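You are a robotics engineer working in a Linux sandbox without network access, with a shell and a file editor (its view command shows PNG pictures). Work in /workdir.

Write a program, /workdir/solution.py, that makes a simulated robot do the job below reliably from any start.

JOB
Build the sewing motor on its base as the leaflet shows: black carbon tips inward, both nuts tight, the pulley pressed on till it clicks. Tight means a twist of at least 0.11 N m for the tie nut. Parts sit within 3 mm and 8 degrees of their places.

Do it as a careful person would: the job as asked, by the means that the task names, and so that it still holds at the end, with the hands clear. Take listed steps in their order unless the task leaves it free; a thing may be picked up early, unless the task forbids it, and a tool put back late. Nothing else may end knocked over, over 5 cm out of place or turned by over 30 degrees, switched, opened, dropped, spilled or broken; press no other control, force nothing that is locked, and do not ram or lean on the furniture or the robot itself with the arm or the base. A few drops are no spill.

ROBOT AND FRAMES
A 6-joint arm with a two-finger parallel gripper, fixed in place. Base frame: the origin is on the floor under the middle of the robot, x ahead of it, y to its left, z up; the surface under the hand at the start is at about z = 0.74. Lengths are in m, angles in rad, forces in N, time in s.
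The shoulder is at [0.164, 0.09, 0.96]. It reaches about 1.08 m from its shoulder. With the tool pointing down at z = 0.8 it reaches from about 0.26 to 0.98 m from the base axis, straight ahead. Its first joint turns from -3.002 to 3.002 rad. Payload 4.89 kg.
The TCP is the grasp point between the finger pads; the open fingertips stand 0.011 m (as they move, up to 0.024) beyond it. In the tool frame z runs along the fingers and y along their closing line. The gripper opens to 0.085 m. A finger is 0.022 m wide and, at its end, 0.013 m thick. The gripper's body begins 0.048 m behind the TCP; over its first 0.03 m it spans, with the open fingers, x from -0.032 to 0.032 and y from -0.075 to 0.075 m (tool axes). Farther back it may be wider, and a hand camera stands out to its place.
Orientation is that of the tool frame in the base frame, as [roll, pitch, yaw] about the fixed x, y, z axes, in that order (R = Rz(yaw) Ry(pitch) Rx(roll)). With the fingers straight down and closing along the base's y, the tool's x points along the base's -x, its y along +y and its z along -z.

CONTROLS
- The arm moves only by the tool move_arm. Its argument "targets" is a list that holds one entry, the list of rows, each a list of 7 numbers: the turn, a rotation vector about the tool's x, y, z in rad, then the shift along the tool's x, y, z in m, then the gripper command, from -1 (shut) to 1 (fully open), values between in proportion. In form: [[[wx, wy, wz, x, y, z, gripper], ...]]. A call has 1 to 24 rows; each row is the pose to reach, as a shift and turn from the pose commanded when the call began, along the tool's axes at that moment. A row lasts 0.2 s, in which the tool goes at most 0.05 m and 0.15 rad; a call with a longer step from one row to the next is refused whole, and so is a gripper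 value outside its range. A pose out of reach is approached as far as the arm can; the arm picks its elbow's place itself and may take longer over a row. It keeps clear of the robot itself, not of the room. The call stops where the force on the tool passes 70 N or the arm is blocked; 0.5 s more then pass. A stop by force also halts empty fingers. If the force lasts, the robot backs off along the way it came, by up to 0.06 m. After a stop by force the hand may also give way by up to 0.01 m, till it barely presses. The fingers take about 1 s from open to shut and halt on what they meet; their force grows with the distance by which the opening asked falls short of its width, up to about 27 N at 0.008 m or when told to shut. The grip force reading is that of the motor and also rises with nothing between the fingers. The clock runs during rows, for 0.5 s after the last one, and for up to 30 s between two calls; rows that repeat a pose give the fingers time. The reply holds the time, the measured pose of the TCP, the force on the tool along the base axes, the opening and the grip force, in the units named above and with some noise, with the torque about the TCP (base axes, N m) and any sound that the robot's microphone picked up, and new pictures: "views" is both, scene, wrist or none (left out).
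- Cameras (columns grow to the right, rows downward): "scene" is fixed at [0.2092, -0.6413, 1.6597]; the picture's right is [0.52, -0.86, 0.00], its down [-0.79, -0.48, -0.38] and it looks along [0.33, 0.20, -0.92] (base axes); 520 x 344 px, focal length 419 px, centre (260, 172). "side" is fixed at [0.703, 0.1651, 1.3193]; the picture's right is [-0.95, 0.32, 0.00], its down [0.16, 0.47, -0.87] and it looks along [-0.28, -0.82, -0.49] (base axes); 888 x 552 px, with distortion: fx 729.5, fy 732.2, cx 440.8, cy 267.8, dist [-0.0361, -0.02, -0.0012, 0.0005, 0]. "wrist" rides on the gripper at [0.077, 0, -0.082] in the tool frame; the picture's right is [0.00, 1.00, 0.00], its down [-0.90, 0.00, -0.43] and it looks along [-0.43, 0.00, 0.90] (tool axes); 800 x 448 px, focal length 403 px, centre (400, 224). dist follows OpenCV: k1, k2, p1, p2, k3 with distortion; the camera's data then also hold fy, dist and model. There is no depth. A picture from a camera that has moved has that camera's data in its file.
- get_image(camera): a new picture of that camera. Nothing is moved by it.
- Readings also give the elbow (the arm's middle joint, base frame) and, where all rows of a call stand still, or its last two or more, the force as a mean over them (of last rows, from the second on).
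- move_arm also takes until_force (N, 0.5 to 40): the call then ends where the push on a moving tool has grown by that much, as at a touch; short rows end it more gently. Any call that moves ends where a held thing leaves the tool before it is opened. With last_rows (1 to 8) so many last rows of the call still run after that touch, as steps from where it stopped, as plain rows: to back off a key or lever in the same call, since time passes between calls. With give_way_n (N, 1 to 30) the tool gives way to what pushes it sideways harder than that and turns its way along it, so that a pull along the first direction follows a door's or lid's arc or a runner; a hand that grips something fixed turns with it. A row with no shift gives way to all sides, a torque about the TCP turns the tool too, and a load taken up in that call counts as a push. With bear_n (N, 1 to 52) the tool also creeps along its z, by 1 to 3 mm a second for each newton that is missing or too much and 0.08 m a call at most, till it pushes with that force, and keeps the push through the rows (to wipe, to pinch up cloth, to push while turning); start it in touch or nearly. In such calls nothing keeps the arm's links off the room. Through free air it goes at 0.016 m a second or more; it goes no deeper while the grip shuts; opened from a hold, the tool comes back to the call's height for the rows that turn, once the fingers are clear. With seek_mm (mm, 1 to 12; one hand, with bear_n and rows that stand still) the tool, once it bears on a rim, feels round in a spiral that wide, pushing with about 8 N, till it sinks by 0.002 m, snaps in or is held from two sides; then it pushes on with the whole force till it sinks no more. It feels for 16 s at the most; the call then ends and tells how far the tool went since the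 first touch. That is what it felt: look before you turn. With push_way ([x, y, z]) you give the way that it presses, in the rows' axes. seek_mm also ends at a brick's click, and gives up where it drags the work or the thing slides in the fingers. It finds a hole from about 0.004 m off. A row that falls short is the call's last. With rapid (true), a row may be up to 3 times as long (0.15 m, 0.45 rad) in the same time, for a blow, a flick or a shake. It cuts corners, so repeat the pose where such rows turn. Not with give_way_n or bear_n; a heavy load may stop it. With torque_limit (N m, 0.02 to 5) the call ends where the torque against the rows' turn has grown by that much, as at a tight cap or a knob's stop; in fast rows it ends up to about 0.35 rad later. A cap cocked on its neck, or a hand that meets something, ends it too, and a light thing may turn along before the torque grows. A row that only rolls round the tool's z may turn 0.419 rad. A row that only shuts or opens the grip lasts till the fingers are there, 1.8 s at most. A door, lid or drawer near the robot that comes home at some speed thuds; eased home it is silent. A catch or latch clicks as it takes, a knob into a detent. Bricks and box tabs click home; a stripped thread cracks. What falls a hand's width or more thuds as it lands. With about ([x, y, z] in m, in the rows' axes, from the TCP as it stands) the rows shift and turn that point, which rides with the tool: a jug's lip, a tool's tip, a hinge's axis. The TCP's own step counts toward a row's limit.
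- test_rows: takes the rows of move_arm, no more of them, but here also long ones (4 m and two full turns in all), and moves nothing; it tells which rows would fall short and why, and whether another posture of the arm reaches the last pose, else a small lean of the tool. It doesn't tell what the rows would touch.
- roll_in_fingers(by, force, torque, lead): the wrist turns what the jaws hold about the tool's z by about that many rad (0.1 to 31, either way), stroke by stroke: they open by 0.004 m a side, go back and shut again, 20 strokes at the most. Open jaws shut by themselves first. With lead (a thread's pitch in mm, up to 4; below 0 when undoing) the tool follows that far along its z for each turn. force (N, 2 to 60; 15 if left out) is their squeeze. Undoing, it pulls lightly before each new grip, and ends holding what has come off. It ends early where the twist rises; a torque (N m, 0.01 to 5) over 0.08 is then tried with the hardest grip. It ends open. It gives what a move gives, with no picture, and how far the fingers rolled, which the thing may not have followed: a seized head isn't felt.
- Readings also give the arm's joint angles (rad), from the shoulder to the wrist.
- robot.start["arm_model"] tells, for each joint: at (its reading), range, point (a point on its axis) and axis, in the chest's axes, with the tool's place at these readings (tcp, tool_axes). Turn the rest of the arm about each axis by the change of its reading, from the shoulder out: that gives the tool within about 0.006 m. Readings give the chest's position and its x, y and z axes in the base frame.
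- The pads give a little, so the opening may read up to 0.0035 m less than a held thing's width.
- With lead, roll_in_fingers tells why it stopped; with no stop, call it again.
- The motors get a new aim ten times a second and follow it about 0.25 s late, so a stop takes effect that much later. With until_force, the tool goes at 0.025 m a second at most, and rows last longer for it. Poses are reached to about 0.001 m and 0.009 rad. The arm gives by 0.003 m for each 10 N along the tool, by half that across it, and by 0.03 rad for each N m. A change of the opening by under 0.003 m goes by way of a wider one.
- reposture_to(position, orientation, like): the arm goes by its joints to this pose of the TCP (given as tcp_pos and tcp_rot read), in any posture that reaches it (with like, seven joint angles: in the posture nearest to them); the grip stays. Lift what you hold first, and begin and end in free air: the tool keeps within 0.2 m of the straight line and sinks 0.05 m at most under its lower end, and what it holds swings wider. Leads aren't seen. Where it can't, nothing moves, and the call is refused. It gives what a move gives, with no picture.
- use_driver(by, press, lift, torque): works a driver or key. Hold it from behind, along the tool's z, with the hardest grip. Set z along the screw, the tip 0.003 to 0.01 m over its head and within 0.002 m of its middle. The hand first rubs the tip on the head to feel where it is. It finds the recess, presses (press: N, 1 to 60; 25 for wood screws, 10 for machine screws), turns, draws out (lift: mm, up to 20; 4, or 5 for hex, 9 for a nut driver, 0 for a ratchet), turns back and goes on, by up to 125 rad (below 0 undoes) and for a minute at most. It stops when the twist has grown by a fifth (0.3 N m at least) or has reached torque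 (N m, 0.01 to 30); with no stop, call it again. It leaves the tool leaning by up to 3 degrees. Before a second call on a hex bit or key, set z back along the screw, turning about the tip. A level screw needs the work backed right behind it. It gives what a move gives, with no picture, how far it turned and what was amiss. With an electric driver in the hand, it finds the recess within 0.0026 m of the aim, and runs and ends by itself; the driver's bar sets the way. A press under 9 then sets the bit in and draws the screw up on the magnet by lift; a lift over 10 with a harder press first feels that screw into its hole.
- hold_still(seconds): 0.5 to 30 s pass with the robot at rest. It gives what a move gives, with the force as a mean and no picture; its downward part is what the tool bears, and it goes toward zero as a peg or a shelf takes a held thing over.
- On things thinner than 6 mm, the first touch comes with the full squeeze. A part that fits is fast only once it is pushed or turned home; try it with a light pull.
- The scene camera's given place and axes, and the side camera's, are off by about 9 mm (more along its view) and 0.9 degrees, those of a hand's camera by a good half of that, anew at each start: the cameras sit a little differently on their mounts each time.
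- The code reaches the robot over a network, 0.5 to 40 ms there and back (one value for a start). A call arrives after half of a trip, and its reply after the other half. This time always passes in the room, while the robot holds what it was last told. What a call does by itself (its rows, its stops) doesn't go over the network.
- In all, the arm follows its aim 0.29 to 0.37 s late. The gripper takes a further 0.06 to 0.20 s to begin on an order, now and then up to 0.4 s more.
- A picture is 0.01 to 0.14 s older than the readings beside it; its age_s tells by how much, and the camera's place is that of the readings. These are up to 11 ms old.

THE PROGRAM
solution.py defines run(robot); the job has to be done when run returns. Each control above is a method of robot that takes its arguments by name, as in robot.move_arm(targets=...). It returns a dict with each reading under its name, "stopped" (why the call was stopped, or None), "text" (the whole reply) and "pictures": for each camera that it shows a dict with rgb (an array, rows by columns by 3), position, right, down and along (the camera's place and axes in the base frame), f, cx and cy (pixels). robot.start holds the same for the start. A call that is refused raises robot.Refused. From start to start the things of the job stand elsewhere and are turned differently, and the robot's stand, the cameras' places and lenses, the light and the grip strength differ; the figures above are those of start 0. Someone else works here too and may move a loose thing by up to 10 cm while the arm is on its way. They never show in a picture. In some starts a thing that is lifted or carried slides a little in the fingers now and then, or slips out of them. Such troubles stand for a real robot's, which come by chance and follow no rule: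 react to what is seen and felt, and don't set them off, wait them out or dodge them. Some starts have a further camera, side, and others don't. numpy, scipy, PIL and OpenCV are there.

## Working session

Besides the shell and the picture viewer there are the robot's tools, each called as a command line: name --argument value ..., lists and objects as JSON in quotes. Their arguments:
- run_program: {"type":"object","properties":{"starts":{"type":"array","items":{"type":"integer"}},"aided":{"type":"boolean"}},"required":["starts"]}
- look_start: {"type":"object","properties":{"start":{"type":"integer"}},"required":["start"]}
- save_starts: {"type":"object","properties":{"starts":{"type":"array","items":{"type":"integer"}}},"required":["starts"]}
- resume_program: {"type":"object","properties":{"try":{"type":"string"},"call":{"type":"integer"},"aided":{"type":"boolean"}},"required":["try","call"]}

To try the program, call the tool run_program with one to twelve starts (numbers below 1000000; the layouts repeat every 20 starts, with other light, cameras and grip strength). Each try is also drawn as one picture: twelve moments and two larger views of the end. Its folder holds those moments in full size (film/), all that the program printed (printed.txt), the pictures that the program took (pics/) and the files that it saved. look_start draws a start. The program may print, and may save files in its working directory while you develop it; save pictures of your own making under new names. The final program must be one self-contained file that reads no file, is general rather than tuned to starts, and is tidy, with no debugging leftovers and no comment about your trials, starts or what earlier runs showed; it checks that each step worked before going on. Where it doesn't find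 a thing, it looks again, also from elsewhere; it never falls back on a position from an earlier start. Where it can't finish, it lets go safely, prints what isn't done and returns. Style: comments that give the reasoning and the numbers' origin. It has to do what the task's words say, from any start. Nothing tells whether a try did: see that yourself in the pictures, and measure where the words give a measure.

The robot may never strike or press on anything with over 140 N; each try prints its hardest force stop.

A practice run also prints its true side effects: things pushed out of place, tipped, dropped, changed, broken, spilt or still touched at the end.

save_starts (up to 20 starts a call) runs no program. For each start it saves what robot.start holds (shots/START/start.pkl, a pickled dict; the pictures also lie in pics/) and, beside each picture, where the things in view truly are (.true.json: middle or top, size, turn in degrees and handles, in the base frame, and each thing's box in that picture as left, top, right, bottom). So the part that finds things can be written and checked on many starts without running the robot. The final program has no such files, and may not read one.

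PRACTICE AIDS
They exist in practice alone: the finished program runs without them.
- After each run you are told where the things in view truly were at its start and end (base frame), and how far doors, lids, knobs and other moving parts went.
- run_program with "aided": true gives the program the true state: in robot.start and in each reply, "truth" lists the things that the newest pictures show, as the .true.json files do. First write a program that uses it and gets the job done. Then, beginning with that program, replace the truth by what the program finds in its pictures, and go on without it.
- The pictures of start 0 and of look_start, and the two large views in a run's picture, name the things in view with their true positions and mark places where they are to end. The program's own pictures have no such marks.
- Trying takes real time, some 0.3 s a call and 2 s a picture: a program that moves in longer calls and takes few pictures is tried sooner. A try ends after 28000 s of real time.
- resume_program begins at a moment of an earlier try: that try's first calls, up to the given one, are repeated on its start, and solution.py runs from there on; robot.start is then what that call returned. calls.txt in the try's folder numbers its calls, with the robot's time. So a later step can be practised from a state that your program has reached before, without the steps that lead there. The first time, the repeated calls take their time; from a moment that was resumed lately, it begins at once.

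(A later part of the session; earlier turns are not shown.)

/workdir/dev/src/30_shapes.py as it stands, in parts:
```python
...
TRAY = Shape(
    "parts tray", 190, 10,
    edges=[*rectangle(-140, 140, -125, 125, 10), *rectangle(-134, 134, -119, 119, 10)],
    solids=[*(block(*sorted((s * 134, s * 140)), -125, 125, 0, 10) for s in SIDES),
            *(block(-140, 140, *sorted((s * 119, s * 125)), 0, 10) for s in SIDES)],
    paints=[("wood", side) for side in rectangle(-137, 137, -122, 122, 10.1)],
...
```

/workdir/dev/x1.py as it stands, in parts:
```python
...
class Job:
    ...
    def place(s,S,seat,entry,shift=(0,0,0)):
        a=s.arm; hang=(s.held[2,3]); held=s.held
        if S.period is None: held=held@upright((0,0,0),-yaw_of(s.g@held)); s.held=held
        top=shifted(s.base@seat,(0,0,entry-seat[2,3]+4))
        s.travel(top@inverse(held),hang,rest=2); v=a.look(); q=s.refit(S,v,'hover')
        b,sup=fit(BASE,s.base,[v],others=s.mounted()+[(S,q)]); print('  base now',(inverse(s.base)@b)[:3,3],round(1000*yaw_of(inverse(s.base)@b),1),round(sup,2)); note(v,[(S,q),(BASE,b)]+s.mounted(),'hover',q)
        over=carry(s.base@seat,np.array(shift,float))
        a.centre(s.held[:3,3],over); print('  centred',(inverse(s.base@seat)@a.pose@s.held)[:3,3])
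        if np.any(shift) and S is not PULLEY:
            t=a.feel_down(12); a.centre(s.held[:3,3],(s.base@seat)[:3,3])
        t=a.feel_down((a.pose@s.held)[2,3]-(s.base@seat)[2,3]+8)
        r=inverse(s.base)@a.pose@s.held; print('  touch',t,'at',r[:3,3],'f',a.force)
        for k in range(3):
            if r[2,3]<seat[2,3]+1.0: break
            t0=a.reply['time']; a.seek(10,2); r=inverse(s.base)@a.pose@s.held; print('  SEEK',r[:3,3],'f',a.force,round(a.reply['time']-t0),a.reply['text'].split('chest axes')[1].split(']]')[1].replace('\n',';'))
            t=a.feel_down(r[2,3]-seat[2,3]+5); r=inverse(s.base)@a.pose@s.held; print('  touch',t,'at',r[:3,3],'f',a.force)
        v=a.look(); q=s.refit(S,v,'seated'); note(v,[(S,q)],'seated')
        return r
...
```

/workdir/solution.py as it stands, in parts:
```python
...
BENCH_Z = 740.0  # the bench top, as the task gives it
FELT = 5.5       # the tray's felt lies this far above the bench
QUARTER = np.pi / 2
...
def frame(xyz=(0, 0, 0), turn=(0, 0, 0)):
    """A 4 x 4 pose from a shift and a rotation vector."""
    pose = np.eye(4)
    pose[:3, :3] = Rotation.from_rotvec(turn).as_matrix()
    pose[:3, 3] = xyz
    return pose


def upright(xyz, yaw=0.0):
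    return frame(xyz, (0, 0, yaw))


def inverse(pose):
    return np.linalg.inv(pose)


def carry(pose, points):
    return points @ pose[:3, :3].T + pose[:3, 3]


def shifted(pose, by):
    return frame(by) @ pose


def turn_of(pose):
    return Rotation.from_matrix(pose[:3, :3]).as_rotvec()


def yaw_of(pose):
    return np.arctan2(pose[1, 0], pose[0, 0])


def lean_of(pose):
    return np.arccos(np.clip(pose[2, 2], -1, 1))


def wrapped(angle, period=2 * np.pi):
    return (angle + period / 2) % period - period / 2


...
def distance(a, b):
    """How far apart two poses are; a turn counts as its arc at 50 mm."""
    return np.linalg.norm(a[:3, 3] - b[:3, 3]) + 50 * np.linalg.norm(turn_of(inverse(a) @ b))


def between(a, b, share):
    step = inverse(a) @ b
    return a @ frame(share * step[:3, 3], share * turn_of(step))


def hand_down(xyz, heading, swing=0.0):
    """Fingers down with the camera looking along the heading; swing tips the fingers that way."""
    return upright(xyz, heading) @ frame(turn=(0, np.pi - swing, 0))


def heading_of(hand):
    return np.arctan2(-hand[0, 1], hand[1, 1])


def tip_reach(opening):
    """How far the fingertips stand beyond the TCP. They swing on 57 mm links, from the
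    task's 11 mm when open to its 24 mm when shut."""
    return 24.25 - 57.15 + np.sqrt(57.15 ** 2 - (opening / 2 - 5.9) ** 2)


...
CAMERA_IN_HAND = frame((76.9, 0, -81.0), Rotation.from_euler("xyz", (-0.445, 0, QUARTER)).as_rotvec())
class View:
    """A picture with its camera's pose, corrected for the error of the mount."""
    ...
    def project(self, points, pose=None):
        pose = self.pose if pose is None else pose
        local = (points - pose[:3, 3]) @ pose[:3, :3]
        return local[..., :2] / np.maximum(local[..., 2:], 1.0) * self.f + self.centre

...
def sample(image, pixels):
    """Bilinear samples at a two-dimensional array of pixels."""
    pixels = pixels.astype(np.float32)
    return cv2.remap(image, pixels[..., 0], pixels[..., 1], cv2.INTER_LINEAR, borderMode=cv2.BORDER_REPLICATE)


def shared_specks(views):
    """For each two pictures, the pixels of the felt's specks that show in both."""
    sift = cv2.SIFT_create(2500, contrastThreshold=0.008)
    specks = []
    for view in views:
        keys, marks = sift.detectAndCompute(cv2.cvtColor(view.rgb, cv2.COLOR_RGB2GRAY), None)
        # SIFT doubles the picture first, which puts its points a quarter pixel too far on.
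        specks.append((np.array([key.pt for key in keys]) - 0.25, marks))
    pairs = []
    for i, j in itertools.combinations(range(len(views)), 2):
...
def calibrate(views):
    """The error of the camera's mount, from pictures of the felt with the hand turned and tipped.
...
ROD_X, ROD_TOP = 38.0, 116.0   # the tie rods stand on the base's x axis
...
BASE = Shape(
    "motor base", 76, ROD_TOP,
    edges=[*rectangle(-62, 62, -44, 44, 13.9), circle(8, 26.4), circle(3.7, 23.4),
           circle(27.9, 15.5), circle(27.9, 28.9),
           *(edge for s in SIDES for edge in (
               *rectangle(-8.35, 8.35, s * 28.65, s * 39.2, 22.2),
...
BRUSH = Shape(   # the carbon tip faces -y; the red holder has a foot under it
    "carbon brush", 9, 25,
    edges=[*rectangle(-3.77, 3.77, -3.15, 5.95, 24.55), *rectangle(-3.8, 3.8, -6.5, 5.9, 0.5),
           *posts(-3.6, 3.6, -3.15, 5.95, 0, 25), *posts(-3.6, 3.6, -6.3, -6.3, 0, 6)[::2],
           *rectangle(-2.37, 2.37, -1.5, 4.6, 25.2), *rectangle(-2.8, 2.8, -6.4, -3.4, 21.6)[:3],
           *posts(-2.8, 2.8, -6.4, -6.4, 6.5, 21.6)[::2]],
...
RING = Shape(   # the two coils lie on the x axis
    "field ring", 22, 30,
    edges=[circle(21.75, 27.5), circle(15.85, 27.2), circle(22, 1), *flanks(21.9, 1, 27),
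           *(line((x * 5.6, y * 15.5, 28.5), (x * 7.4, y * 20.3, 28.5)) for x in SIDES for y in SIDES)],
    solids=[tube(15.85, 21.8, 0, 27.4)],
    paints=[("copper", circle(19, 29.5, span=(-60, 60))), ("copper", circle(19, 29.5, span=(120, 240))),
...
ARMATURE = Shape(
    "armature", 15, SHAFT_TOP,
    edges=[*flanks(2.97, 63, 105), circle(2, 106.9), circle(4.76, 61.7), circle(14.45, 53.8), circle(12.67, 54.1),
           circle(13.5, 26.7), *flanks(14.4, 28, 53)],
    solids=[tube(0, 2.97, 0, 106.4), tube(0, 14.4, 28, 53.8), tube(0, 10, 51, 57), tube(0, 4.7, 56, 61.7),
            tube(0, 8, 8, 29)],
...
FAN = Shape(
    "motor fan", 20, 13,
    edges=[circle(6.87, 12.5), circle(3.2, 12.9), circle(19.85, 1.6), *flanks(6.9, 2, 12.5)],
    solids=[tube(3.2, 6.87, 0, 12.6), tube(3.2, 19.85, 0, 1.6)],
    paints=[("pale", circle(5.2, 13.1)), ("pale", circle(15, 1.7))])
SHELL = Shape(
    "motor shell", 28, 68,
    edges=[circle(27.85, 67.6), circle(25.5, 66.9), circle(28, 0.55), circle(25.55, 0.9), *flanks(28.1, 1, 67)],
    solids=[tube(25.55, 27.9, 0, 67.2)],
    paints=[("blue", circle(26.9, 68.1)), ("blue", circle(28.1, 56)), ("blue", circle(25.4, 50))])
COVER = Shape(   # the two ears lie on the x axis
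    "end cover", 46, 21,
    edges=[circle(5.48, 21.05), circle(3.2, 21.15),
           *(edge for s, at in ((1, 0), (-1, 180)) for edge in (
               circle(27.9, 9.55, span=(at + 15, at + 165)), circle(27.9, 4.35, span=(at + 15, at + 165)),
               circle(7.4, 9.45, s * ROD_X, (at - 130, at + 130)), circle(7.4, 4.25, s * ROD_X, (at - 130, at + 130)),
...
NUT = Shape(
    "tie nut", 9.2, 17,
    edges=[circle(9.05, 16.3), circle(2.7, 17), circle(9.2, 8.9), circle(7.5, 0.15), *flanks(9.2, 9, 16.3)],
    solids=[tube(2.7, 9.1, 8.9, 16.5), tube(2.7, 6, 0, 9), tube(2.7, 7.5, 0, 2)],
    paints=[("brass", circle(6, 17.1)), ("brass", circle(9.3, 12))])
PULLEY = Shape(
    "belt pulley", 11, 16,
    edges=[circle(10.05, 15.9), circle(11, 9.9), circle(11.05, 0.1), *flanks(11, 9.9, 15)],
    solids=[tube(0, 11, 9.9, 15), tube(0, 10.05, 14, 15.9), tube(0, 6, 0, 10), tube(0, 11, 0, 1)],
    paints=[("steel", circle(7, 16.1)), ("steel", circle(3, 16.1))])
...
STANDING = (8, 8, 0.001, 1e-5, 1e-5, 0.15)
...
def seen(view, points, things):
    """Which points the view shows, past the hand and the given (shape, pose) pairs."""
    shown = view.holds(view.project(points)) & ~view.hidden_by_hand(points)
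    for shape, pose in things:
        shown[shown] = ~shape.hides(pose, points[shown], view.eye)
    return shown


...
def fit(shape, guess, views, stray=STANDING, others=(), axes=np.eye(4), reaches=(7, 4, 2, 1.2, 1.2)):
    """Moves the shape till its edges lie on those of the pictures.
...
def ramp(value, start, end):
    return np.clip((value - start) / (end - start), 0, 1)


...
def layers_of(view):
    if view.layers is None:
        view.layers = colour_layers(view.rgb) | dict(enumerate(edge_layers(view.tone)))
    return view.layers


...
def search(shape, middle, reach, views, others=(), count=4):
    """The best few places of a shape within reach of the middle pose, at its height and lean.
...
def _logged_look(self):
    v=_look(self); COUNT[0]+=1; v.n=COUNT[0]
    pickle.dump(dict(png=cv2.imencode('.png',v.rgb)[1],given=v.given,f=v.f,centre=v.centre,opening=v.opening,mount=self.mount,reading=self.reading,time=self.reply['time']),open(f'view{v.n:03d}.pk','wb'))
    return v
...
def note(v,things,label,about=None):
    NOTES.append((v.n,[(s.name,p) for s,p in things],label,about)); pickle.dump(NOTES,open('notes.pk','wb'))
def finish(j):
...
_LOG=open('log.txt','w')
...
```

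```bash
cd /workdir && cat > dev/src/50_arm.py <<'EOF'
# ---------------------------------------------------------------- the arm

OPEN, SHUT = 85.0, 0.0


class Mishap(Exception):
    """Something did not go as planned: look again and start the step afresh."""


class Stuck(Exception):
    """The job cannot go on."""


def hand_blocks(opening):
    """The hand as blocks that reach back along the tool: least and most x, most |y|, most z."""
    tip, half = tip_reach(opening), opening / 2
    return np.array([(-11, 11, half + 15, tip),        # fingers
                     (-20, 20, half + 33, tip - 33),   # their links
                     (-32, 32, 40, -48),               # the gripper's body
                     (-42, 42, 42, -76),               # the wrist
                     (-62, 102, 18, -76)])             # the camera and the box opposite it


def clearance(hand, opening, points):
    """How near the hand comes to the points."""
    x, y, z = carry(inverse(hand), points).T
    return min(np.max([x0 - x, x - x1, np.abs(y) - half, z - end], axis=0).min()
               for x0, x1, half, end in hand_blocks(opening))


def aimed(target, far, heading, swing):
    """The hand's pose that has the target in the middle of the picture, that far from the camera."""
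    hand = hand_down((0, 0, 0), heading, swing)
    camera = hand @ CAMERA_IN_HAND
    return shifted(hand, np.asarray(target) - far * camera[:3, 2] - camera[:3, 3])


class Arm:
    """The robot in mm, in the frame in which its hand camera sees the world."""

    def __init__(self, robot):
        self.robot = robot
        self.mount = np.eye(4)
        self.biases = [np.zeros(6)]  # the hand's pose by each picture, against its pose by the readings
        self.read(robot.start)
        self.aim, self.grip = self.pose, OPEN  # what the hand was last told

    def read(self, reply):
        self.reply = reply
        self.reading = frame(1000 * np.array(reply["tcp_pos"]), Rotation.from_euler("xyz", reply["tcp_rot"]).as_rotvec())
        self.opening = 1000 * reply["grip_width"]
        # The heading at which the last joint would be in the middle of its range.
        self.middle = wrapped(heading_of(self.reading) + reply["joint angles"][-1])

    @property
    def pose(self):
        bias = np.mean(self.biases, axis=0)
        return frame(self.reading[:3, 3] + bias[:3], bias[3:]) @ frame(turn=turn_of(self.reading))

    def look(self):
        view = View(self.robot.get_image(camera="wrist")["pictures"]["wrist"], self.opening, self.mount)
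        self.biases.append(np.r_[view.hand[:3, 3] - self.reading[:3, 3], turn_of(view.hand @ inverse(self.reading))])
        return view

    def follow(self, poses, **options):
        """Runs through the poses, one a row. Returns whether nothing stopped it."""
        for first in range(0, len(poses), 24):
            part = poses[first:first + 24]
            steps = [inverse(self.aim) @ pose for pose in part]
            # The robot rounds rows to 1 mrad and 0.1 mm; doing so here keeps track of what it was told.
            rows = [[*turn_of(step).round(3).tolist(), *(step[:3, 3] / 1000).round(4).tolist(), 2 * self.grip / OPEN - 1]
                    for step in steps]
            self.read(self.robot.move_arm(targets=[rows], views="none", **options))
            if self.reply["stopped"]:
                # The commanded pose stays on the path, as far along it as the tool got.
                path = [between(a, b, share) for a, b in zip([self.aim, *part], part) for share in np.linspace(0, 1, 21)]
                self.aim = min(path, key=lambda pose: distance(pose, self.pose))
                if distance(self.aim, self.pose) > 3:
                    self.aim = self.pose
                return False
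            self.aim = self.aim @ frame(1000 * np.array(rows[-1][3:6]), rows[-1][:3])
        return True

    def path(self, start, end, step):
        """Poses from start to end. The heading goes round the way that the wrist can turn."""
        headings = [self.middle + wrapped(heading_of(pose) - self.middle) for pose in (start, end)]
        tips = [upright((0, 0, 0), -heading) @ frame(turn=turn_of(pose)) for heading, pose in zip(headings, (start, end))]
        turn = abs(headings[1] - headings[0]) + np.linalg.norm(turn_of(inverse(tips[0]) @ tips[1]))
        count = int(max(np.linalg.norm(end[:3, 3] - start[:3, 3]) / step, turn / 0.14)) + 1
        return [upright(start[:3, 3] + share * (end[:3, 3] - start[:3, 3]),
                        headings[0] + share * (headings[1] - headings[0])) @ between(*tips, share)
                for share in np.arange(1, count + 1) / count]

    def go(self, *targets, step=45.0):
        """Moves through free air. It rests a row at each target, as the arm's lag would cut the corner."""
        poses = [self.aim]
        for target in targets:
            if distance(poses[-1], target) > 0.1:
                poses += [*self.path(poses[-1], target, step), target]
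        if not self.follow([*poses[1:], poses[-1]]):
            raise Mishap(self.reply["stopped"])
        # The arm lands within about 0.5 mm of its aim, now here, now there: a share of each
        # miss takes out what is lasting in it.
        self.aim = between(self.aim, self.pose, 0.3)

    def feel(self, target, force=3.0, step=2.0):
        """Moves slowly towards the target and stops at a touch. Returns whether it touched."""
        return not self.follow(self.path(self.aim, target, step), until_force=force)

    def feel_down(self, by, force=3.0, step=2.0):
        return self.feel(shifted(self.aim, (0, 0, -by)), force, step)

    def set_grip(self, opening):
        self.grip = float(np.clip(opening, SHUT, OPEN))
        self.follow([self.aim] * 2)

    def seek(self, force, reach):
        """Bears straight down and feels round for the hole."""
        self.follow([self.aim] * 4, bear_n=force, seek_mm=reach, push_way=(-self.aim[2, :3]).round(3).tolist())
        self.aim = self.pose

    def screw(self, by, torque, lead):
        """Turns what the fingers hold, and leaves them open. Returns how far, and whether the twist rose."""
        self.read(self.robot.roll_in_fingers(by=by, force=15, torque=torque, lead=lead))
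        self.aim, self.grip = self.pose, self.opening
        why = self.reply["stopped"] or ""
        if "nothing" in why:
            raise Mishap(why)
        return abs(self.reply["fingers rolled"]), "twist" in why


EOF
cat > dev/src/60_bench.py <<'EOF'
# ---------------------------------------------------------------- what stands where

TRAVEL = 140.0  # things are carried this high above the bench: the finished motor is 132 mm tall
FOUND = 0.38    # a thing that is there has a merit of 0.5 or more; clutter reaches 0.3


class Thing:
    def __init__(self, shape, pose):
        self.shape, self.pose = shape, pose
        self.sure = True  # false once it may have moved unseen

    def __iter__(self):
        return iter((self.shape, self.pose))


def turned_to_coils(pose, views, others):
    """The field ring's pose with its x axis through the coils; its edges are round and can't tell.
    Each coil spans 140 degrees on a radius of 19 mm."""
    angles = np.radians(np.arange(0, 360, 2.0))
    points = carry(pose, np.column_stack([19 * np.cos(angles), 19 * np.sin(angles), 0 * angles + 29.3]))
    copper = sum((sample(layers_of(view)["copper"], view.project(points)[None])[0] - 0.4) * seen(view, points, others)
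                 for view in views)
    turns = np.radians(np.arange(-90, 90, 0.5))
    coils = ramp(np.abs(np.cos(angles - turns[:, None])), *np.cos(np.radians([74, 66])))
    return pose @ upright((0, 0, 0), turns[np.argmax(coils @ copper)])


class Bench:
    """Keeps track of the tray, the base and the parts by the hand camera."""

    def __init__(self, arm):
        self.arm = arm
        self.level = BENCH_Z
        self.tray = self.base = None
        self.loose = []  # parts that are not yet mounted
        self.built = []  # (shape, pose on the base)

    def things(self, but=None):
        """Everything as (shape, pose) pairs."""
        return [*(tuple(thing) for thing in (self.base, *self.loose) if thing and thing.sure and thing is not but),
                *((shape, self.base.pose @ seat) for shape, seat in self.built)]

    def travel(self, target, hang=25.0):
        """Up, across and down to the target, with what hangs that far below the TCP clear of everything."""
        def lifted(pose):
            return shifted(pose, (0, 0, max(0, self.level + TRAVEL + hang - pose[2, 3])))
        self.arm.go(lifted(self.arm.aim), lifted(target), target)

    def view(self, target, far, turn=0.0, swing=0.0):
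        """A picture of the target, with the hand turned that far from looking away from the robot."""
        self.arm.grip = OPEN
        self.travel(aimed(target, far, np.arctan2(target[1], target[0]) + turn, swing))
        return self.arm.look()

    def measure(self, thing, views, stray=STANDING, others=None):
        """Fits the thing where it was last seen. Returns whether it is still there."""
        others = self.things(but=thing) if others is None else others
        pose, support = fit(thing.shape, thing.pose, views, stray, others)
        if thing.shape is RING:
            pose = turned_to_coils(pose, views, others)
        score = merit(thing.shape, pose, views, support, others)
        if score > FOUND:
            thing.pose = pose
        return score > FOUND

    def overview(self, shape, middle, least=FOUND):
        """Looks for the tray or the base from high up, first over the middle, then from either side."""
        outward = np.append(middle[:2], 0) / np.linalg.norm(middle[:2])
        for aside, turn in ((0, 0), (0, 1.3), (-200, 0), (200, 0), (0, -1.3)):
            target = middle + aside * np.cross((0, 0, 1), outward)
            view = self.view(target, 500, turn, -0.2)
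            for score, pose in search(shape, upright((*target[:2], self.level)), 300, [view], count=2)[:1]:
                if score > least:
                    return pose
        raise Stuck(f"the {shape.name} is not to be seen")

    def survey(self, scene):
        """Finds the tray, calibrates the hand camera over its felt, and finds the parts and the base."""
        # The scene camera is aimed at the work.
        eye, along = 1000 * np.array(scene["position"]), np.array(scene["along"])
        work = eye + along * (self.level - eye[2]) / along[2]
        # Before the calibration, the long edges of the tray only match in part.
        self.tray = Thing(TRAY, self.overview(TRAY, work, least=0.25))
        self.base = Thing(BASE, self.overview(BASE, work))
        middle = self.tray.pose[:3, 3]
        views = [self.view(middle, far, turn, swing) for far, turn, swing in
                 ((280, 1.3, -0.3), (300, 1.3, 0.3), (340, 0, -0.2), (270, 0, 0.2), (300, -1.3, 0.3), (280, -1.3, -0.3))]
        self.arm.mount, self.level, miss = calibrate(views)
        if miss > 1:
            raise Stuck("the hand camera could not be calibrated")
        for view in views:
            view.pose = view.given @ self.arm.mount
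        self.tray.pose = search(TRAY, upright((*middle[:2], self.level)), 30, views[2:4], count=1)[0][1]
        for shape in (COVER, SHELL, RING, ARMATURE, FAN, PULLEY, NUT, NUT, BRUSH, BRUSH):
            part = Thing(shape, shifted(self.tray.pose, (0, 0, FELT)))
            part.sure = self.spot(part, 180, views[1:4]) and self.measure(part, views)
            self.loose.append(part)
        self.base.pose[2, 3] = self.level
        self.inspect_base()

    def spot(self, part, reach, views):
        """Searches the pictures for the part round its last place. Returns whether it is there."""
        others = self.things(but=part)
        found = [pair for floor in (FELT,)
                 for pair in search(part.shape, upright((*part.shape.middle(part.pose)[:2], self.level + floor)), reach, views, others)]
        score, pose = max(found, key=lambda pair: pair[0], default=(0, None))
        if score > FOUND:
            part.pose = pose
        return score > FOUND

    def find(self, part):
        """Looks for a part that was dropped or moved."""
        middle = part.shape.middle(part.pose)
        middle[2] = self.level
        views = [self.view(middle, 280, turn) for turn in (-1.2, 0, 1.2)]
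        part.sure = self.spot(part, 150, views) and self.measure(part, views)
        if not part.sure:
            raise Stuck(f"the {part.shape.name} is not to be found")

    def motor_views(self):
        """Two pictures of the motor from close above, a quarter turn apart."""
        self.arm.grip = OPEN
        yaw = yaw_of(self.base.pose)
        headings = sorted((yaw + k * QUARTER for k in range(4)), key=lambda h: abs(wrapped(h - self.arm.middle)))[:3]
        views = []
        for heading in sorted(headings, key=lambda h: abs(wrapped(h - heading_of(self.arm.aim))))[:2]:
            self.travel(hand_down((*self.base.pose[:2, 3], self.level + TRAVEL + 25), heading))
            views.append(self.arm.look())
        return views

    def inspect_base(self):
        """Measures the base, wherever it has got to. Returns the pictures."""
        for _ in range(3):
            views = self.motor_views()
            if self.measure(self.base, views):
                return views
            pose = self.overview(BASE, self.base.pose[:3, 3])
            # The base looks the same after half a turn, but what is mounted on it stays on its side.
            self.base.pose = pose @ upright((0, 0, 0), np.pi * (pose[:3, 0] @ self.base.pose[:3, 0] < 0))
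        raise Stuck("the motor base cannot be made out")


EOF
cat > dev/src/70_job.py <<'EOF'
# ---------------------------------------------------------------- the job

# How each part is held, across its y axis: its width there, how high above its foot the
# fingertips are, and the y of its middle. The fingers stay clear of whatever the part goes into.
GRIPS = {BRUSH: (12.3, 15, -0.25), RING: (44, 10, 0), ARMATURE: (6, 85, 0), FAN: (13.8, 6.5, 0),
         SHELL: (56, 45, 0), COVER: (18, 11, 0), NUT: (18.4, 8.5, 0), PULLEY: (22, 8.5, 0)}

# The leaflet's steps: each part's seat on the base, and the height at which its foot can first meet something.
NUT_START, NUT_HOME, PITCH = 108.3, 103.1, 0.8  # the tie rods' thread
STEPS = [(BRUSH, upright((0, 15.1, 20.3)), 29), (BRUSH, upright((0, -15.1, 20.3), np.pi), 29),
         (RING, upright((0, 0, 48.6)), 53), (ARMATURE, upright((0, 0, 20.4)), 79),
         (FAN, upright((0, 0, 82.5)), 128), (SHELL, upright((0, 0, 29.4)), 128), (COVER, upright((0, 0, 93.3)), 128),
         (NUT, upright((ROD_X, 0, NUT_START)), 117), (NUT, upright((-ROD_X, 0, NUT_START)), 117),
         (PULLEY, upright((0, 0, 116)), 128)]

TIGHT = 0.18  # N m: the task asks for 0.11, and the wrist reads the twist to about 0.03


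def grip_on(shape, heading):
    """The hand's pose on a standing part, in the part's frame."""
    width, height, y = GRIPS[shape]
    return hand_down((0, y, height + tip_reach(width)), heading)


class Job:
    def __init__(self, robot):
        self.arm = Arm(robot)
        self.bench = Bench(self.arm)
        self.held = None  # the part in the fingers
        self.in_hand = None  # and its pose in the hand

    def off_seat(self, pose, seat):
        """A pose as seen from the seat."""
        return inverse(self.bench.base.pose @ seat) @ pose

    def holding(self):
        if self.arm.opening < GRIPS[self.held.shape][0] - 3:
            raise Mishap(f"the {self.held.shape.name} has left the fingers")
        return self.arm.pose @ self.in_hand

    def best_grip(self, part, seat, opening):
        """The hand's pose on the part that keeps farthest from the other things and spares the wrist."""
        shape, arm = part.shape, self.arm
        points = np.vstack([carry(pose, other.points) for other, pose in self.bench.things(but=part)])
        goal = self.bench.base.pose @ seat
        if shape.period is None:
            part.pose = part.pose @ upright((0, 0, 0), yaw_of(goal) - yaw_of(part.pose))
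        turns = np.arange(0, 2 * np.pi - 0.01, np.pi if shape.period else np.pi / 6)

        def worth(turn):
            hand = part.pose @ grip_on(shape, turn)
            return (min(clearance(hand, opening, points), 12) - abs(wrapped(heading_of(hand) - arm.middle)) ** 4 / 8
                    - abs(np.sin(turn)))
        return part.pose @ grip_on(shape, max(turns, key=worth))

    def take(self, part, seat):
        """Grips a standing part."""
        arm, bench, shape = self.arm, self.bench, part.shape
        width, height, y = GRIPS[shape]
        opening = min(width + 16, OPEN)
        hand = self.best_grip(part, seat, opening)
        grip = inverse(part.pose) @ hand
        arm.grip = opening
        # Someone may have moved it: look from high up, and again from just above it.
        above = shifted(hand, (0, 0, shape.height - height + 10))
        bench.travel(shifted(above, (0, 0, max(0, bench.level + TRAVEL + 25 - above[2, 3]))))
        if not bench.measure(Thing(*part), [arm.look()], others=bench.things(but=part)):
            raise Mishap(f"the {shape.name} is not where it was")
        arm.go(above)
        if not bench.measure(part, [arm.look()]):
            raise Mishap(f"the {shape.name} is not where it was")
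        hand = part.pose @ grip
        arm.go(shifted(hand, (0, 0, shape.height - height + 4)))
        if arm.feel(hand, 4, 4) and arm.pose[2, 3] > hand[2, 3] + 2:
            raise Mishap("the fingers met something")
        arm.set_grip(SHUT)
        if abs(arm.opening - width) > 2.5:
            raise Mishap(f"the fingers did not close on the {shape.name}")
        # The fingers centre the part between them, and turn a flat one square to them.
        self.held, self.in_hand = part, inverse(arm.pose) @ part.pose
        self.in_hand[1, 3] -= carry(self.in_hand, np.array([0, y, height]))[1]
        if shape is BRUSH or shape.period is None:
            self.in_hand = self.in_hand @ upright((0, 0, 0), wrapped(heading_of(inverse(self.in_hand)), np.pi))
        self.gripped()

    def gripped(self):
        pass

    def check_hold(self, view):
        pose = self.holding()
        if self.held.shape is RING:
            self.in_hand = inverse(self.arm.pose) @ turned_to_coils(pose, [view], self.bench.things(but=self.held))

    def over(self, seat, height):
        """The hand's pose that has the held part's foot at that height over its seat."""
        goal = self.bench.base.pose @ shifted(seat, (0, 0, height - seat[2, 3]))
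        turns = [0] if self.held.shape is BRUSH else [0, np.pi]
        return min((goal @ upright((0, 0, 0), turn) @ inverse(self.in_hand) for turn in turns),
                   key=lambda hand: abs(wrapped(heading_of(hand) - self.arm.middle)) ** 4 / 8
                   + abs(wrapped(heading_of(hand) - heading_of(self.arm.aim))))

    def sight(self, seat):
        """Checks the hold on the part, and the base's place under it."""
        view = self.arm.look()
        self.check_hold(view)
        self.held.pose = self.holding()
        return self.bench.measure(self.bench.base, [view])

    def height_over(self, seat):
        return self.off_seat(self.holding(), seat)[2, 3]

    def insert(self, seat, entry):
        """Lowers the held part into its seat, by feel for the last of the way."""
        arm, bench, shape = self.arm, self.bench, self.held.shape
        hang = self.in_hand[2, 3]
        for attempt in range(3):
            bench.travel(self.over(seat, TRAVEL), hang)
            if not self.sight(seat):
                raise Mishap("the base is not where it was")
            if entry + 30 < TRAVEL:
                arm.go(self.over(seat, TRAVEL))
                if arm.feel(self.over(seat, entry + 5), 4, 5) or not self.sight(seat):
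                    raise Mishap("the way down is not free")
            arm.go(self.over(seat, min(entry + 4, arm.aim[2, 3] - hang - bench.level)))
            arm.feel(self.over(seat, seat[2, 3] - 5))
            for reach in (2, 3):
                if self.height_over(seat) < 1.2 or shape is COVER and self.height_over(seat) < 4.5:
                    return
                arm.seek(10, reach)
                arm.feel_down(self.height_over(seat) + 5)
            if self.height_over(seat) < 4.5:
                return
        raise Mishap(f"the {shape.name} does not go in")

    def let_go(self):
        """Opens the fingers just enough and lifts them clear."""
        arm, part = self.arm, self.held
        part.pose = self.holding()
        arm.set_grip(GRIPS[part.shape][0] + (4 if part.shape is BRUSH else 10))
        self.held = None
        arm.go(shifted(arm.aim, (0, 0, part.shape.height - GRIPS[part.shape][1] + 10)), step=10)

    def seated(self, part, seat):
        """Whether the part, as last measured, sits in its seat."""
        off = self.off_seat(part.pose, seat)
        turn = wrapped(yaw_of(off), part.shape.period) if part.shape.period else 0
        return np.linalg.norm(off[:3, 3]) < 2 and lean_of(off) < 0.1 and abs(turn) < 0.1

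    def inspect(self, part):
        views = self.bench.inspect_base()
        part.sure = self.bench.measure(part, views, (2, 2, 3, 0.03, 0.03, 0.1))

    def recover(self):
        """Gets the hand empty and clear after a mishap."""
        arm = self.arm
        arm.set_grip(min(arm.opening + 10, OPEN))
        self.held = None
        self.bench.travel(shifted(arm.aim, (0, 0, max(0, self.bench.level + TRAVEL + 25 - arm.aim[2, 3]))))

    def mount(self, shape, seat, entry):
        bench = self.bench
        part = next(part for part in bench.loose if part.shape is shape)
        for _ in range(6):
            try:
                if not part.sure:
                    bench.find(part)
                self.take(part, seat)
                self.insert(seat, entry)
                if shape is NUT:
                    self.run_down()
                self.let_go()
                self.inspect(part)
                if shape is NUT or self.seated(part, seat) or shape is RING:
                    bench.loose.remove(part)
                    bench.built.append((shape, inverse(bench.base.pose) @ part.pose if part.sure else seat))
                    return
            except Mishap as mishap:
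                print(mishap)
                part.sure = False
                self.recover()
        raise Stuck(f"the {shape.name} would not go into its place")

    def run_down(self):
        first = not any(shape is NUT for shape, _ in self.bench.built)
        for by in ((30,) if first else (30, 30)):
            if self.arm.screw(by, TIGHT, PITCH)[1]:
                break

    def tighten(self, seat):
        arm, bench = self.arm, self.bench
        arm.grip = GRIPS[NUT][0] + 10
        hand = min((bench.base.pose @ seat @ grip_on(NUT, turn) for turn in (0, np.pi)), key=lambda h: abs(wrapped(heading_of(h) - heading_of(arm.aim))))
        bench.travel(shifted(hand, (0, 0, 15)))
        arm.feel(hand, 4, 4)
        turned, tight = arm.screw(30, TIGHT, PITCH)
        arm.go(shifted(arm.aim, (0, 0, 20)), step=10)
        return turned, tight

    def press_pulley(self):
        arm, bench = self.arm, self.bench
        arm.grip = SHUT
        bench.travel(hand_down((*bench.base.pose[:2, 3], bench.level + TRAVEL + 25), heading_of(arm.aim)))
        arm.feel_down(20)
        for force in (25, 35, 40):
            arm.feel_down(15, force, 1)
            if "snap" in arm.reply["text"]:
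                return

    def build(self):
        self.bench.survey(self.arm.reply["pictures"]["scene"])
        for shape, seat, entry in STEPS:
            if shape is PULLEY:
                nuts = [pose for other, pose in self.bench.built if other is NUT]
                for k in range(6):
                    turned, tight = self.tighten(upright((*nuts[k % 2][:2, 3], NUT_HOME)))
                    if tight and turned < 0.5 and k: break
            self.mount(shape, seat, entry)
        self.press_pulley()


def run(robot):
    job = Job(robot)
    try:
        job.build()
    except Stuck as trouble:
        print(trouble)
    job.recover()
EOF
cat > dev/debug.py <<'EOF'

# ---- development only
import pickle, builtins, time as _time, traceback
np.set_printoptions(precision=2,suppress=True,linewidth=170)
NOTES=[]; COUNT=[0]; JOB=[None]; _LOG=open('log.txt','w')
def print(*a,**k):
    k.setdefault('file',_LOG); builtins.print(*a,**k); _LOG.flush()
_look=Arm.look
def _logged_look(self):
    pic=self.robot.get_image; got=[]
    class R:
        def get_image(s,**k): got.append(pic(**k)); return got[-1]
    robot=self.robot; self.robot=R()
    try: v=_look(self)
    finally: self.robot=robot
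    COUNT[0]+=1; v.n=COUNT[0]; j=JOB[0]
    pickle.dump(dict(png=cv2.imencode('.png',v.rgb)[1],given=v.given,f=v.f,centre=v.centre,opening=v.opening,mount=self.mount,reading=self.reading,time=self.reply['time'],truth=got[0].get('truth'),
        held=j and j.held and (j.held.shape.name,j.in_hand),things=j and j.bench.base and [(s.name,p) for s,p in j.bench.things(but=j.held)]),open(f'view{v.n:03d}.pk','wb'))
    return v
Arm.look=_logged_look
def note(v,things,label,about=None):
    NOTES.append((v.n,[(s.name,p) for s,p in things],label,about)); pickle.dump(NOTES,open('notes.pk','wb'))
def _extra(r): return r['text'].split('chest axes')[-1].split(']]',1)[-1].replace('\n',';')[:230]
def _rel(p):
    j=JOB[0]; r=inverse(j.bench.base.pose)@p; return f'{r[:3,3]} lean {np.degrees(lean_of(r)):.1f} yaw {np.degrees(yaw_of(r)):.1f}'
def _wrap(cls,name,after):
    f=getattr(cls,name,None)
    if f is None: return
    def g(self,*a,**k):
        try: out=f(self,*a,**k)
        except (Mishap,Stuck) as e:
            if not getattr(e,'told',0): e.told=1; print(f"{JOB[0].arm.reply['time']:.0f} !! {name} {type(e).__name__}: {e} | view {COUNT[0]} hand {JOB[0].arm.pose[:3,3]} w {JOB[0].arm.opening:.1f}")
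            raise
        t=after(self,out,*a,**k)
        if t: print(f"{JOB[0].arm.reply['time']:.0f} {name} {t}")
        return out
    setattr(cls,name,g)
_held=lambda: _rel(JOB[0].arm.pose@JOB[0].in_hand) if JOB[0].held else JOB[0].arm.pose[:3,3]
_wrap(Arm,'feel',lambda s,o,*a,**k: o and f"{_held()} {'SNAP' if 'heard' in s.reply['text'] else ''} {_extra(s.reply) if 'heard' in s.reply['text'] else ''}")
_wrap(Arm,'seek',lambda s,o,*a,**k: f"{_held()} {str(s.reply['stopped'])[:40]}")
_wrap(Arm,'screw',lambda s,o,*a,**k: f"{o} hand {_rel(s.pose)} {_extra(s.reply)}")
_wrap(Arm,'go',lambda s,o,*a,**k: 'heard' in s.reply['text'] and _extra(s.reply))
_merit=merit; LAST=[0,0]
def merit(shape,pose,views,support,others=()):
    LAST[:]=_merit(shape,pose,views,support,others),pose; return LAST[0]
_measure=Bench.measure
def _logged_measure(self,thing,views,*a,**k):
    old=thing.pose; out=_measure(self,thing,views,*a,**k); d=inverse(old)@LAST[1]
    if not out or LAST[0]<0.5 or np.linalg.norm(d[:3,3])>0.8 or abs(yaw_of(d))>0.05: print(f"   measure {thing.shape.name} views {[v.n for v in views]} merit {LAST[0]:.2f} moved {d[:3,3]} {np.degrees(turn_of(d))}")
    note(views[0],[(thing.shape,LAST[1])],f'{LAST[0]:.2f}'); return out
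Bench.measure=_logged_measure
_wrap(Bench,'spot',lambda s,o,p,*a,**k: (s.tray and JOB[0].arm.reply['time']>90 or not o) and f"{p.shape.name} {o} {p.pose[:3,3]} lean {np.degrees(lean_of(p.pose)):.0f}")
_wrap(Bench,'survey',lambda s,o,*a: f"mount {s.arm.mount[:3,3]} level {s.level:.1f} base {s.base.pose[:3,3]} {np.degrees(yaw_of(s.base.pose)):.0f}")
_wrap(Bench,'find',lambda s,o,p,*a,**k: f"{p.shape.name} {p.pose[:3,3]} lean {np.degrees(lean_of(p.pose)):.0f} view {COUNT[0]}")
_wrap(Job,'take',lambda s,o,p,*a: f"== {p.shape.name} at {p.pose[:3,3]} w {s.arm.opening:.1f} F {s.arm.reply['finger_force']} view {COUNT[0]}")
_wrap(Job,'inspect',lambda s,o,p,*a: f"{p.shape.name} {p.sure} {LAST[0]:.2f} {_rel(LAST[1])} view {COUNT[0]}")
for _n in ('insert','let_go','mount','tighten','press_pulley','stand_up'): _wrap(Job,_n,lambda *a,**k: None)
_init=Job.__init__
def _logged_init(self,robot): _init(self,robot); JOB[0]=self
Job.__init__=_logged_init
_run=run
def run(robot):
    try: _run(robot)
    except Exception: print(traceback.format_exc()); builtins.print('CRASH')
    j=JOB[0]; print('END',j.arm.reply['time'],len(j.bench.built),'cpu',round(_time.process_time())); builtins.print('built',len(j.bench.built))
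EOF
cat > dev/x3.py <<'EOF'
def _gripped(self): self.arm.look()
Job.gripped=_gripped
_screw=Arm.screw
def _keys(self,*a):
    try: return _screw(self,*a)
    except KeyError: print(list(self.reply)); return float(self.reply['text'].split('fingers rolled:')[1].split()[0]), 'twist' in (self.reply['stopped'] or '')
Arm.screw=_keys
EOF
cat > dev/build.sh <<'EOF'
#!/bin/bash
cd /workdir && cat dev/src/[0-9]*.py dev/debug.py "$@" > solution.py && python -m pyflakes solution.py 2>/dev/null; python -c "import ast;ast.parse(open('/workdir/solution.py').read())" && wc -l solution.py
EOF
chmod +x dev/build.sh; dev/build.sh dev/x3.py
```

```text
1168 solution.py
```

run_program --starts '[2,5]' --aided true

```text
start 2: the program ran to its end; ended at 846 s after 255 calls; force stops 0; side effects: none; picture: runs/012_start2/film.png
truly, at the start (base frame, m): motor base middle [0.586, -0.401, 0.798], turned -133.0 degrees; carbon brush middle [0.445, -0.46, 0.758], turned -135.0 degrees; carbon brush middle [0.412, -0.494, 0.758], turned -135.0 degrees; field ring middle [0.546, -0.581, 0.761], turned 45.0 degrees; armature middle [0.482, -0.645, 0.799], turned 45.0 degrees; motor fan middle [0.486, -0.522, 0.752], turned 45.0 degrees; motor shell middle [0.422, -0.705, 0.78], turned -135.0 degrees; end cover middle [0.422, -0.592, 0.756], turned 45.0 degrees; tie nut middle [0.357, -0.548, 0.754], turned 45.0 degrees; tie nut middle [0.315, -0.59, 0.754], turned 45.0 degrees; belt pulley middle [0.356, -0.653, 0.754], turned 45.0 degrees; motor parts tray middle [0.435, -0.59, 0.754], turned -135.0 degrees
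truly, at the end (base frame, m): motor base middle [0.585, -0.404, 0.798], turned -136.0 degrees; carbon brush middle [0.574, -0.393, 0.773], turned 44.0 degrees; carbon brush middle [0.596, -0.415, 0.773], turned -136.0 degrees; field ring middle [0.585, -0.404, 0.804], turned 38.0 degrees; armature middle [0.585, -0.404, 0.814], turned 31.0 degrees; motor fan middle [0.585, -0.404, 0.829], turned 42.0 degrees; motor shell middle [0.585, -0.403, 0.804], turned -139.0 degrees; end cover middle [0.585, -0.403, 0.844], turned 44.0 degrees; tie nut middle [0.557, -0.43, 0.852], turned -16.0 degrees; tie nut middle [0.612, -0.378, 0.852], turned 12.0 degrees; belt pulley middle [0.585, -0.404, 0.864], turned 45.0 degrees; motor parts tray middle [0.435, -0.59, 0.754], turned -135.0 degrees; leaflet middle [0.719, -0.681, 0.873], turned -132.0 degrees; yellow t-shirt middle [0.994, -0.359, 0.777]
built 10

start 5: the program ran to its end; ended at 396 s after 187 calls; force stops 0; side effects: none; picture: runs/012_start5/film.png
truly, at the start (base frame, m): motor base middle [0.593, -0.369, 0.798], turned -152.0 degrees; carbon brush middle [0.442, -0.456, 0.758], turned -136.0 degrees; carbon brush middle [0.408, -0.489, 0.758], turned -136.0 degrees; field ring middle [0.54, -0.579, 0.761], turned 44.0 degrees; armature middle [0.476, -0.642, 0.799], turned 44.0 degrees; motor fan middle [0.482, -0.519, 0.752], turned 44.0 degrees; motor shell middle [0.414, -0.701, 0.78], turned -136.0 degrees; end cover middle [0.416, -0.588, 0.756], turned 44.0 degrees; tie nut middle [0.352, -0.543, 0.754], turned 44.0 degrees; tie nut middle [0.309, -0.584, 0.754], turned 44.0 degrees; belt pulley middle [0.349, -0.647, 0.754], turned 44.0 degrees
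truly, at the end (base frame, m): motor base middle [0.593, -0.369, 0.798], turned -152.0 degrees; carbon brush middle [0.586, -0.356, 0.773], turned 28.0 degrees; carbon brush middle [0.6, -0.382, 0.773], turned -152.0 degrees; field ring middle [0.594, -0.369, 0.804], turned 15.0 degrees; armature middle [0.594, -0.369, 0.814], turned 44.0 degrees; motor fan middle [0.482, -0.519, 0.752], turned 44.0 degrees; motor shell middle [0.414, -0.701, 0.78], turned -136.0 degrees; end cover middle [0.416, -0.588, 0.756], turned 44.0 degrees; tie nut middle [0.352, -0.543, 0.754], turned 44.0 degrees; tie nut middle [0.309, -0.584, 0.754], turned 44.0 degrees; belt pulley middle [0.349, -0.647, 0.754], turned 44.0 degrees; motor parts tray middle [0.429, -0.586, 0.754], turned -136.0 degrees; leaflet middle [0.796, -0.632, 0.873], turned -127.0 degrees; green long-sleeved top middle [0.424, -0.923, 0.769]
built 4
```

```bash
cd /workdir; cut -c1-220 runs/012_start2/log.txt; echo; cut -c1-220 runs/012_start5/log.txt
```

```text
   measure motor base views [9, 10] merit 0.46 moved [-2.28  3.11 -0.  ] [ 0.    0.   -0.06]
72 survey mount [-3.54 -3.25  1.08] level 739.8 base [ 586.88 -400.53  739.76] 47
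84 take == carbon brush at [ 445.41 -458.99  745.26] w 12.4 F 39.5 view 13
102 feel [ 0.16 14.68 28.4 ] lean 0.2 yaw 0.3  
106 seek [-1.11 15.43 20.4 ] lean 0.4 yaw -0.1 stopped in row 4: it sank and bears agai
107 feel [-1.04 15.35 20.4 ] lean 0.4 yaw -0.1  
   measure carbon brush views [16, 17] merit 0.49 moved [ 0.54 -0.72  0.17] [-1.21 -0.08  0.4 ]
115 inspect carbon brush True 0.49 [-0.31 14.59 20.57] lean 1.2 yaw 0.2 view 17
128 take == carbon brush at [ 411.64 -492.95  745.26] w 12.3 F 39.7 view 20
142 feel [  1.   -16.38  20.39] lean 0.2 yaw -179.8  
   measure carbon brush views [23, 24] merit 0.49 moved [ 1.28 -0.41 -0.3 ] [-0.06 -2.22  0.1 ]
151 inspect carbon brush True 0.49 [ -0.63 -15.67  20.1 ] lean 2.4 yaw -179.7 view 24
165 take == field ring at [ 545.85 -580.72  745.26] w 43.9 F 39.0 view 27
178 feel [-1.91  0.2  53.29] lean 0.4 yaw -0.1  
191 seek [-0.81  1.35 48.31] lean 1.2 yaw 2.3 stopped in row 4: it sank and bears agai
192 feel [-0.92  1.14 48.2 ] lean 1.1 yaw 2.3  
   measure motor base views [30, 31] merit 0.67 moved [-0.69  0.85 -0.  ] [ 0.   -0.   -0.06]
   measure field ring views [30, 31] merit 0.60 moved [0.11 0.61 0.47] [ 0.85  1.03 -7.91]
200 inspect field ring True 0.60 [-0.14  0.92 48.67] lean 0.5 yaw -5.6 view 31
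213 take == armature at [ 482.26 -644.15  745.26] w 6.1 F 38.4 view 34
231 feel [-0.65  1.1  24.  ] lean 0.0 yaw 0.0  
249 seek [-1.91  0.77 19.91] lean 0.7 yaw -1.0 None
250 feel [-1.56  0.64 19.91] lean 0.4 yaw -0.1  
   measure armature views [37, 38] merit 0.37 moved [-1.4   1.09  2.33] [ 1.39  1.65 -0.14]
258 inspect armature False 0.37 [-2.9   2.06 22.23] lean 2.0 yaw -0.3 view 38
   measure motor fan views [40] merit 0.42 moved [0.11 0.01 0.  ] [ 0.   0.  -0.1]
271 take == motor fan at [ 486.42 -521.09  745.26] w 14.2 F 39.9 view 41
283 feel [ 0.45 -0.42 82.29] lean 0.0 yaw 0.3  
   measure motor fan views [43, 44] merit 0.35 moved [-0.09  0.26  0.31] [-0.33  0.46 -0.06]
291 inspect motor fan False 0.35 [ 0.36  0.2  82.6 ] lean 0.6 yaw 0.3 view 44
306 take == motor shell at [ 422.08 -704.08  745.26] w 55.9 F 38.4 view 47
324 feel [-0.26  0.5  29.59] lean 0.2 yaw 0.2  
333 inspect motor shell True 0.71 [ 0.38  0.73 29.57] lean 0.2 yaw 0.2 view 50
346 take == end cover at [ 421.9  -591.27  745.26] w 17.0 F 39.9 view 53
356 feel [-0.7   0.7  93.38] lean 0.1 yaw -0.0  
364 inspect end cover True 0.79 [-0.03  0.76 93.27] lean 0.2 yaw -0.1 view 56
378 take == tie nut at [ 314.46 -589.84  745.26] w 18.0 F 40.3 view 59
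387 feel [ 38.09  -0.1  108.3 ] lean 0.1 yaw 0.2  
448 screw (16.755, False) hand [ 37.56  -0.46 137.57] lean 179.3 yaw -60.2 ;fingers rolled: 16.755;strokes: 6
459 inspect tie nut True 0.51 [ 37.96  -0.05 106.2 ] lean 0.5 yaw -60.3 view 62
474 take == tie nut at [ 356.9  -547.6   745.26] w 17.7 F 39.9 view 65
481 feel [-38.32   0.   110.4 ] lean 0.2 yaw -0.1  
498 seek [-40.68   0.89 108.12] lean 1.6 yaw -0.7 None
499 feel [-40.67   0.79 108.21] lean 1.5 yaw -0.3  
561 screw (16.93, False) hand [-41.59   0.42 138.66] lean 179.1 yaw -70.4 ;fingers rolled: 16.93;strokes: 6
622 screw (15.708, False) hand [-41.18   0.12 138.06] lean 179.5 yaw -70.2 ;fingers rolled: 15.708;strokes: 6
   measure motor base views [67, 68] merit 0.52 moved [-2.33 -1.59  0.  ] [-0.   -0.   -2.97]
   measure tie nut views [67, 68] merit 0.52 moved [-1.15  0.04 -2.78] [-0.09  0.92 -0.  ]
634 inspect tie nut True 0.52 [-38.93   0.17 103.71] lean 0.1 yaw -67.3 view 68
702 screw (19.897, False) hand [ 37.    -0.2  133.86] lean 179.1 yaw -60.0 ;fingers rolled: 19.897;strokes: 7
744 screw (5.69, True) hand [-38.89   0.13 135.26] lean 179.0 yaw 74.0 ;fingers rolled: 5.69;strokes: 4;stopped: the twist at the wrist rose to the torque asked for
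775 screw (1.082, True) hand [ 37.21  -0.27 136.16] lean 179.9 yaw 100.1 ;fingers rolled: 1.082;strokes: 3;stopped: the twist at the wrist rose to the torque asked for
794 screw (0.017, True) hand [-39.53   0.04 136.86] lean 179.9 yaw 178.0 ;fingers rolled: 0.017;strokes: 2;stopped: the twist at the wrist rose to the torque asked for
809 take == belt pulley at [ 355.2  -652.08  745.26] w 21.8 F 40.3 view 71
817 feel [ -0.31  -0.99 116.71] lean 0.3 yaw -0.2  
   measure belt pulley views [73, 74] merit 0.56 moved [ 0.2   0.87 -0.1 ] [ 0.38  0.26 -0.  ]
826 inspect belt pulley True 0.56 [  0.18   0.12 116.61] lean 0.2 yaw -0.3 view 74
830 feel [ 584.82 -403.53  895.93] SNAP ;heard: snap;stopped in row 8: the force on the tool changed by as much as was asked; the commanded pose now lies on the row's line, as far along as the tool got
834 feel [ 585.52 -403.63  895.43]  
END 846.0 10 cpu 119

   measure motor base views [9, 10] merit 0.32 moved [ 2.23 -1.77  0.  ] [-0.    0.    0.17]
90 survey mount [-2.05  4.84  5.84] level 739.8 base [ 593.67 -368.87  739.84] 28
106 take == carbon brush at [ 442.69 -455.92  745.34] w 12.5 F 31.4 view 16
123 feel [ 0.43 14.77 28.4 ] lean 0.1 yaw 0.1  
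127 seek [-0.74 14.76 20.4 ] lean 0.3 yaw 0.1 stopped in row 4: it sank and bears agai
128 feel [-0.66 14.76 20.5 ] lean 0.4 yaw 0.1  
   measure carbon brush views [19, 20] merit 0.65 moved [ 0.77 -0.91  0.72] [-1.73 -0.67  0.99]
136 inspect carbon brush True 0.65 [-0.11 14.04 21.23] lean 2.2 yaw 0.8 view 20
150 take == carbon brush at [ 407.79 -489.45  745.34] w 12.6 F 31.8 view 23
164 feel [ -0.92 -15.91  28.5 ] lean 0.1 yaw 179.8  
178 seek [ -0.81 -14.13  20.3 ] lean 1.1 yaw -179.3 stopped in row 4: it sank and bears agai
179 feel [ -0.72 -14.17  20.3 ] lean 1.1 yaw -179.3  
   measure carbon brush views [26, 27] merit 0.54 moved [-0.95 -0.02 -0.19] [-0.91  0.98  2.54]
187 inspect carbon brush True 0.54 [  0.33 -14.29  20.13] lean 1.8 yaw -176.8 view 27
   measure field ring views [29] merit 0.46 moved [ 0.17 -0.42 -0.  ] [0.   0.   4.09]
201 take == field ring at [ 540.71 -579.45  745.34] w 43.8 F 31.4 view 30
213 feel [-0.26  0.04 51.9 ] lean 0.1 yaw -0.1  
231 seek [ 0.32 -0.66 47.11] lean 0.2 yaw 1.3 None
232 feel [ 0.31 -0.35 47.11] lean 0.3 yaw 1.3  
   measure field ring views [33, 34] merit 0.56 moved [-0.04  0.26  1.11] [  0.3    0.52 -13.98]
240 inspect field ring True 0.56 [ 0.52 -0.04 48.22] lean 0.8 yaw -12.7 view 34
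254 take == armature at [ 475.96 -641.73  745.34] w 5.5 F 31.1 view 37
273 feel [ 0.98  0.49 20.7 ] lean 0.1 yaw 0.2  
281 inspect armature True 0.61 [ 0.36  0.21 20.54] lean 0.1 yaw 0.1 view 41
   measure motor fan views [43] merit 0.27 moved [-0.01  0.41 -0.  ] [0.  0.  0.1]
289 !! take Mishap: the motor fan is not where it was | view 43 hand [ 481.84 -519.81  791.39] w 30.1
the motor fan is not where it was
303 spot motor fan True [ 482.16 -518.65  745.34] lean 0
303 find motor fan [ 482.16 -518.64  745.34] lean 0 view 46
   measure motor fan views [48] merit 0.32 moved [-0.   -0.08  0.  ] [-0.    0.   -0.03]
312 !! take Mishap: the motor fan is not where it was | view 48 hand [ 482.84 -517.42  793.19] w 30.4
the motor fan is not where it was
323 spot motor fan True [ 482.25 -518.71  745.34] lean 0
323 find motor fan [ 482.25 -518.71  745.34] lean 0 view 51
   measure motor fan views [53] merit 0.23 moved [ 0.01  0.05 -0.  ] [-0.    0.    0.03]
332 !! take Mishap: the motor fan is not where it was | view 53 hand [ 481.74 -518.41  791.39] w 30.0
the motor fan is not where it was
342 spot motor fan True [ 482.28 -518.64  745.34] lean 0
342 find motor fan [ 482.28 -518.64  745.34] lean 0 view 56
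   measure motor fan views [58] merit 0.34 moved [-0.04 -0.04  0.  ] [-0.    0.   -0.03]
352 !! take Mishap: the motor fan is not where it was | view 58 hand [ 481.34 -519.7   791.6 ] w 29.3
the motor fan is not where it was
362 spot motor fan True [ 482.12 -518.67  745.34] lean 0
362 find motor fan [ 482.12 -518.67  745.34] lean 0 view 61
   measure motor fan views [63] merit 0.32 moved [ 0.08 -0.06 -0.  ] [-0.   -0.    0.08]
371 !! take Mishap: the motor fan is not where it was | view 63 hand [ 482.24 -518.6   791.49] w 29.4
the motor fan is not where it was
382 spot motor fan True [ 482.08 -518.72  745.34] lean 0
382 find motor fan [ 482.08 -518.72  745.34] lean 0 view 66
   measure motor fan views [68] merit 0.26 moved [ 0.2  -0.32 -0.  ] [0.   0.   0.11]
391 !! take Mishap: the motor fan is not where it was | view 68 hand [ 480.94 -519.1   790.59] w 29.4
the motor fan is not where it was
394 !! mount Stuck: the motor fan would not go into its place | view 68 hand [ 481.54 -518.4   906.09] w 39.8
the motor fan would not go into its place
END 396.3 4 cpu 122
```

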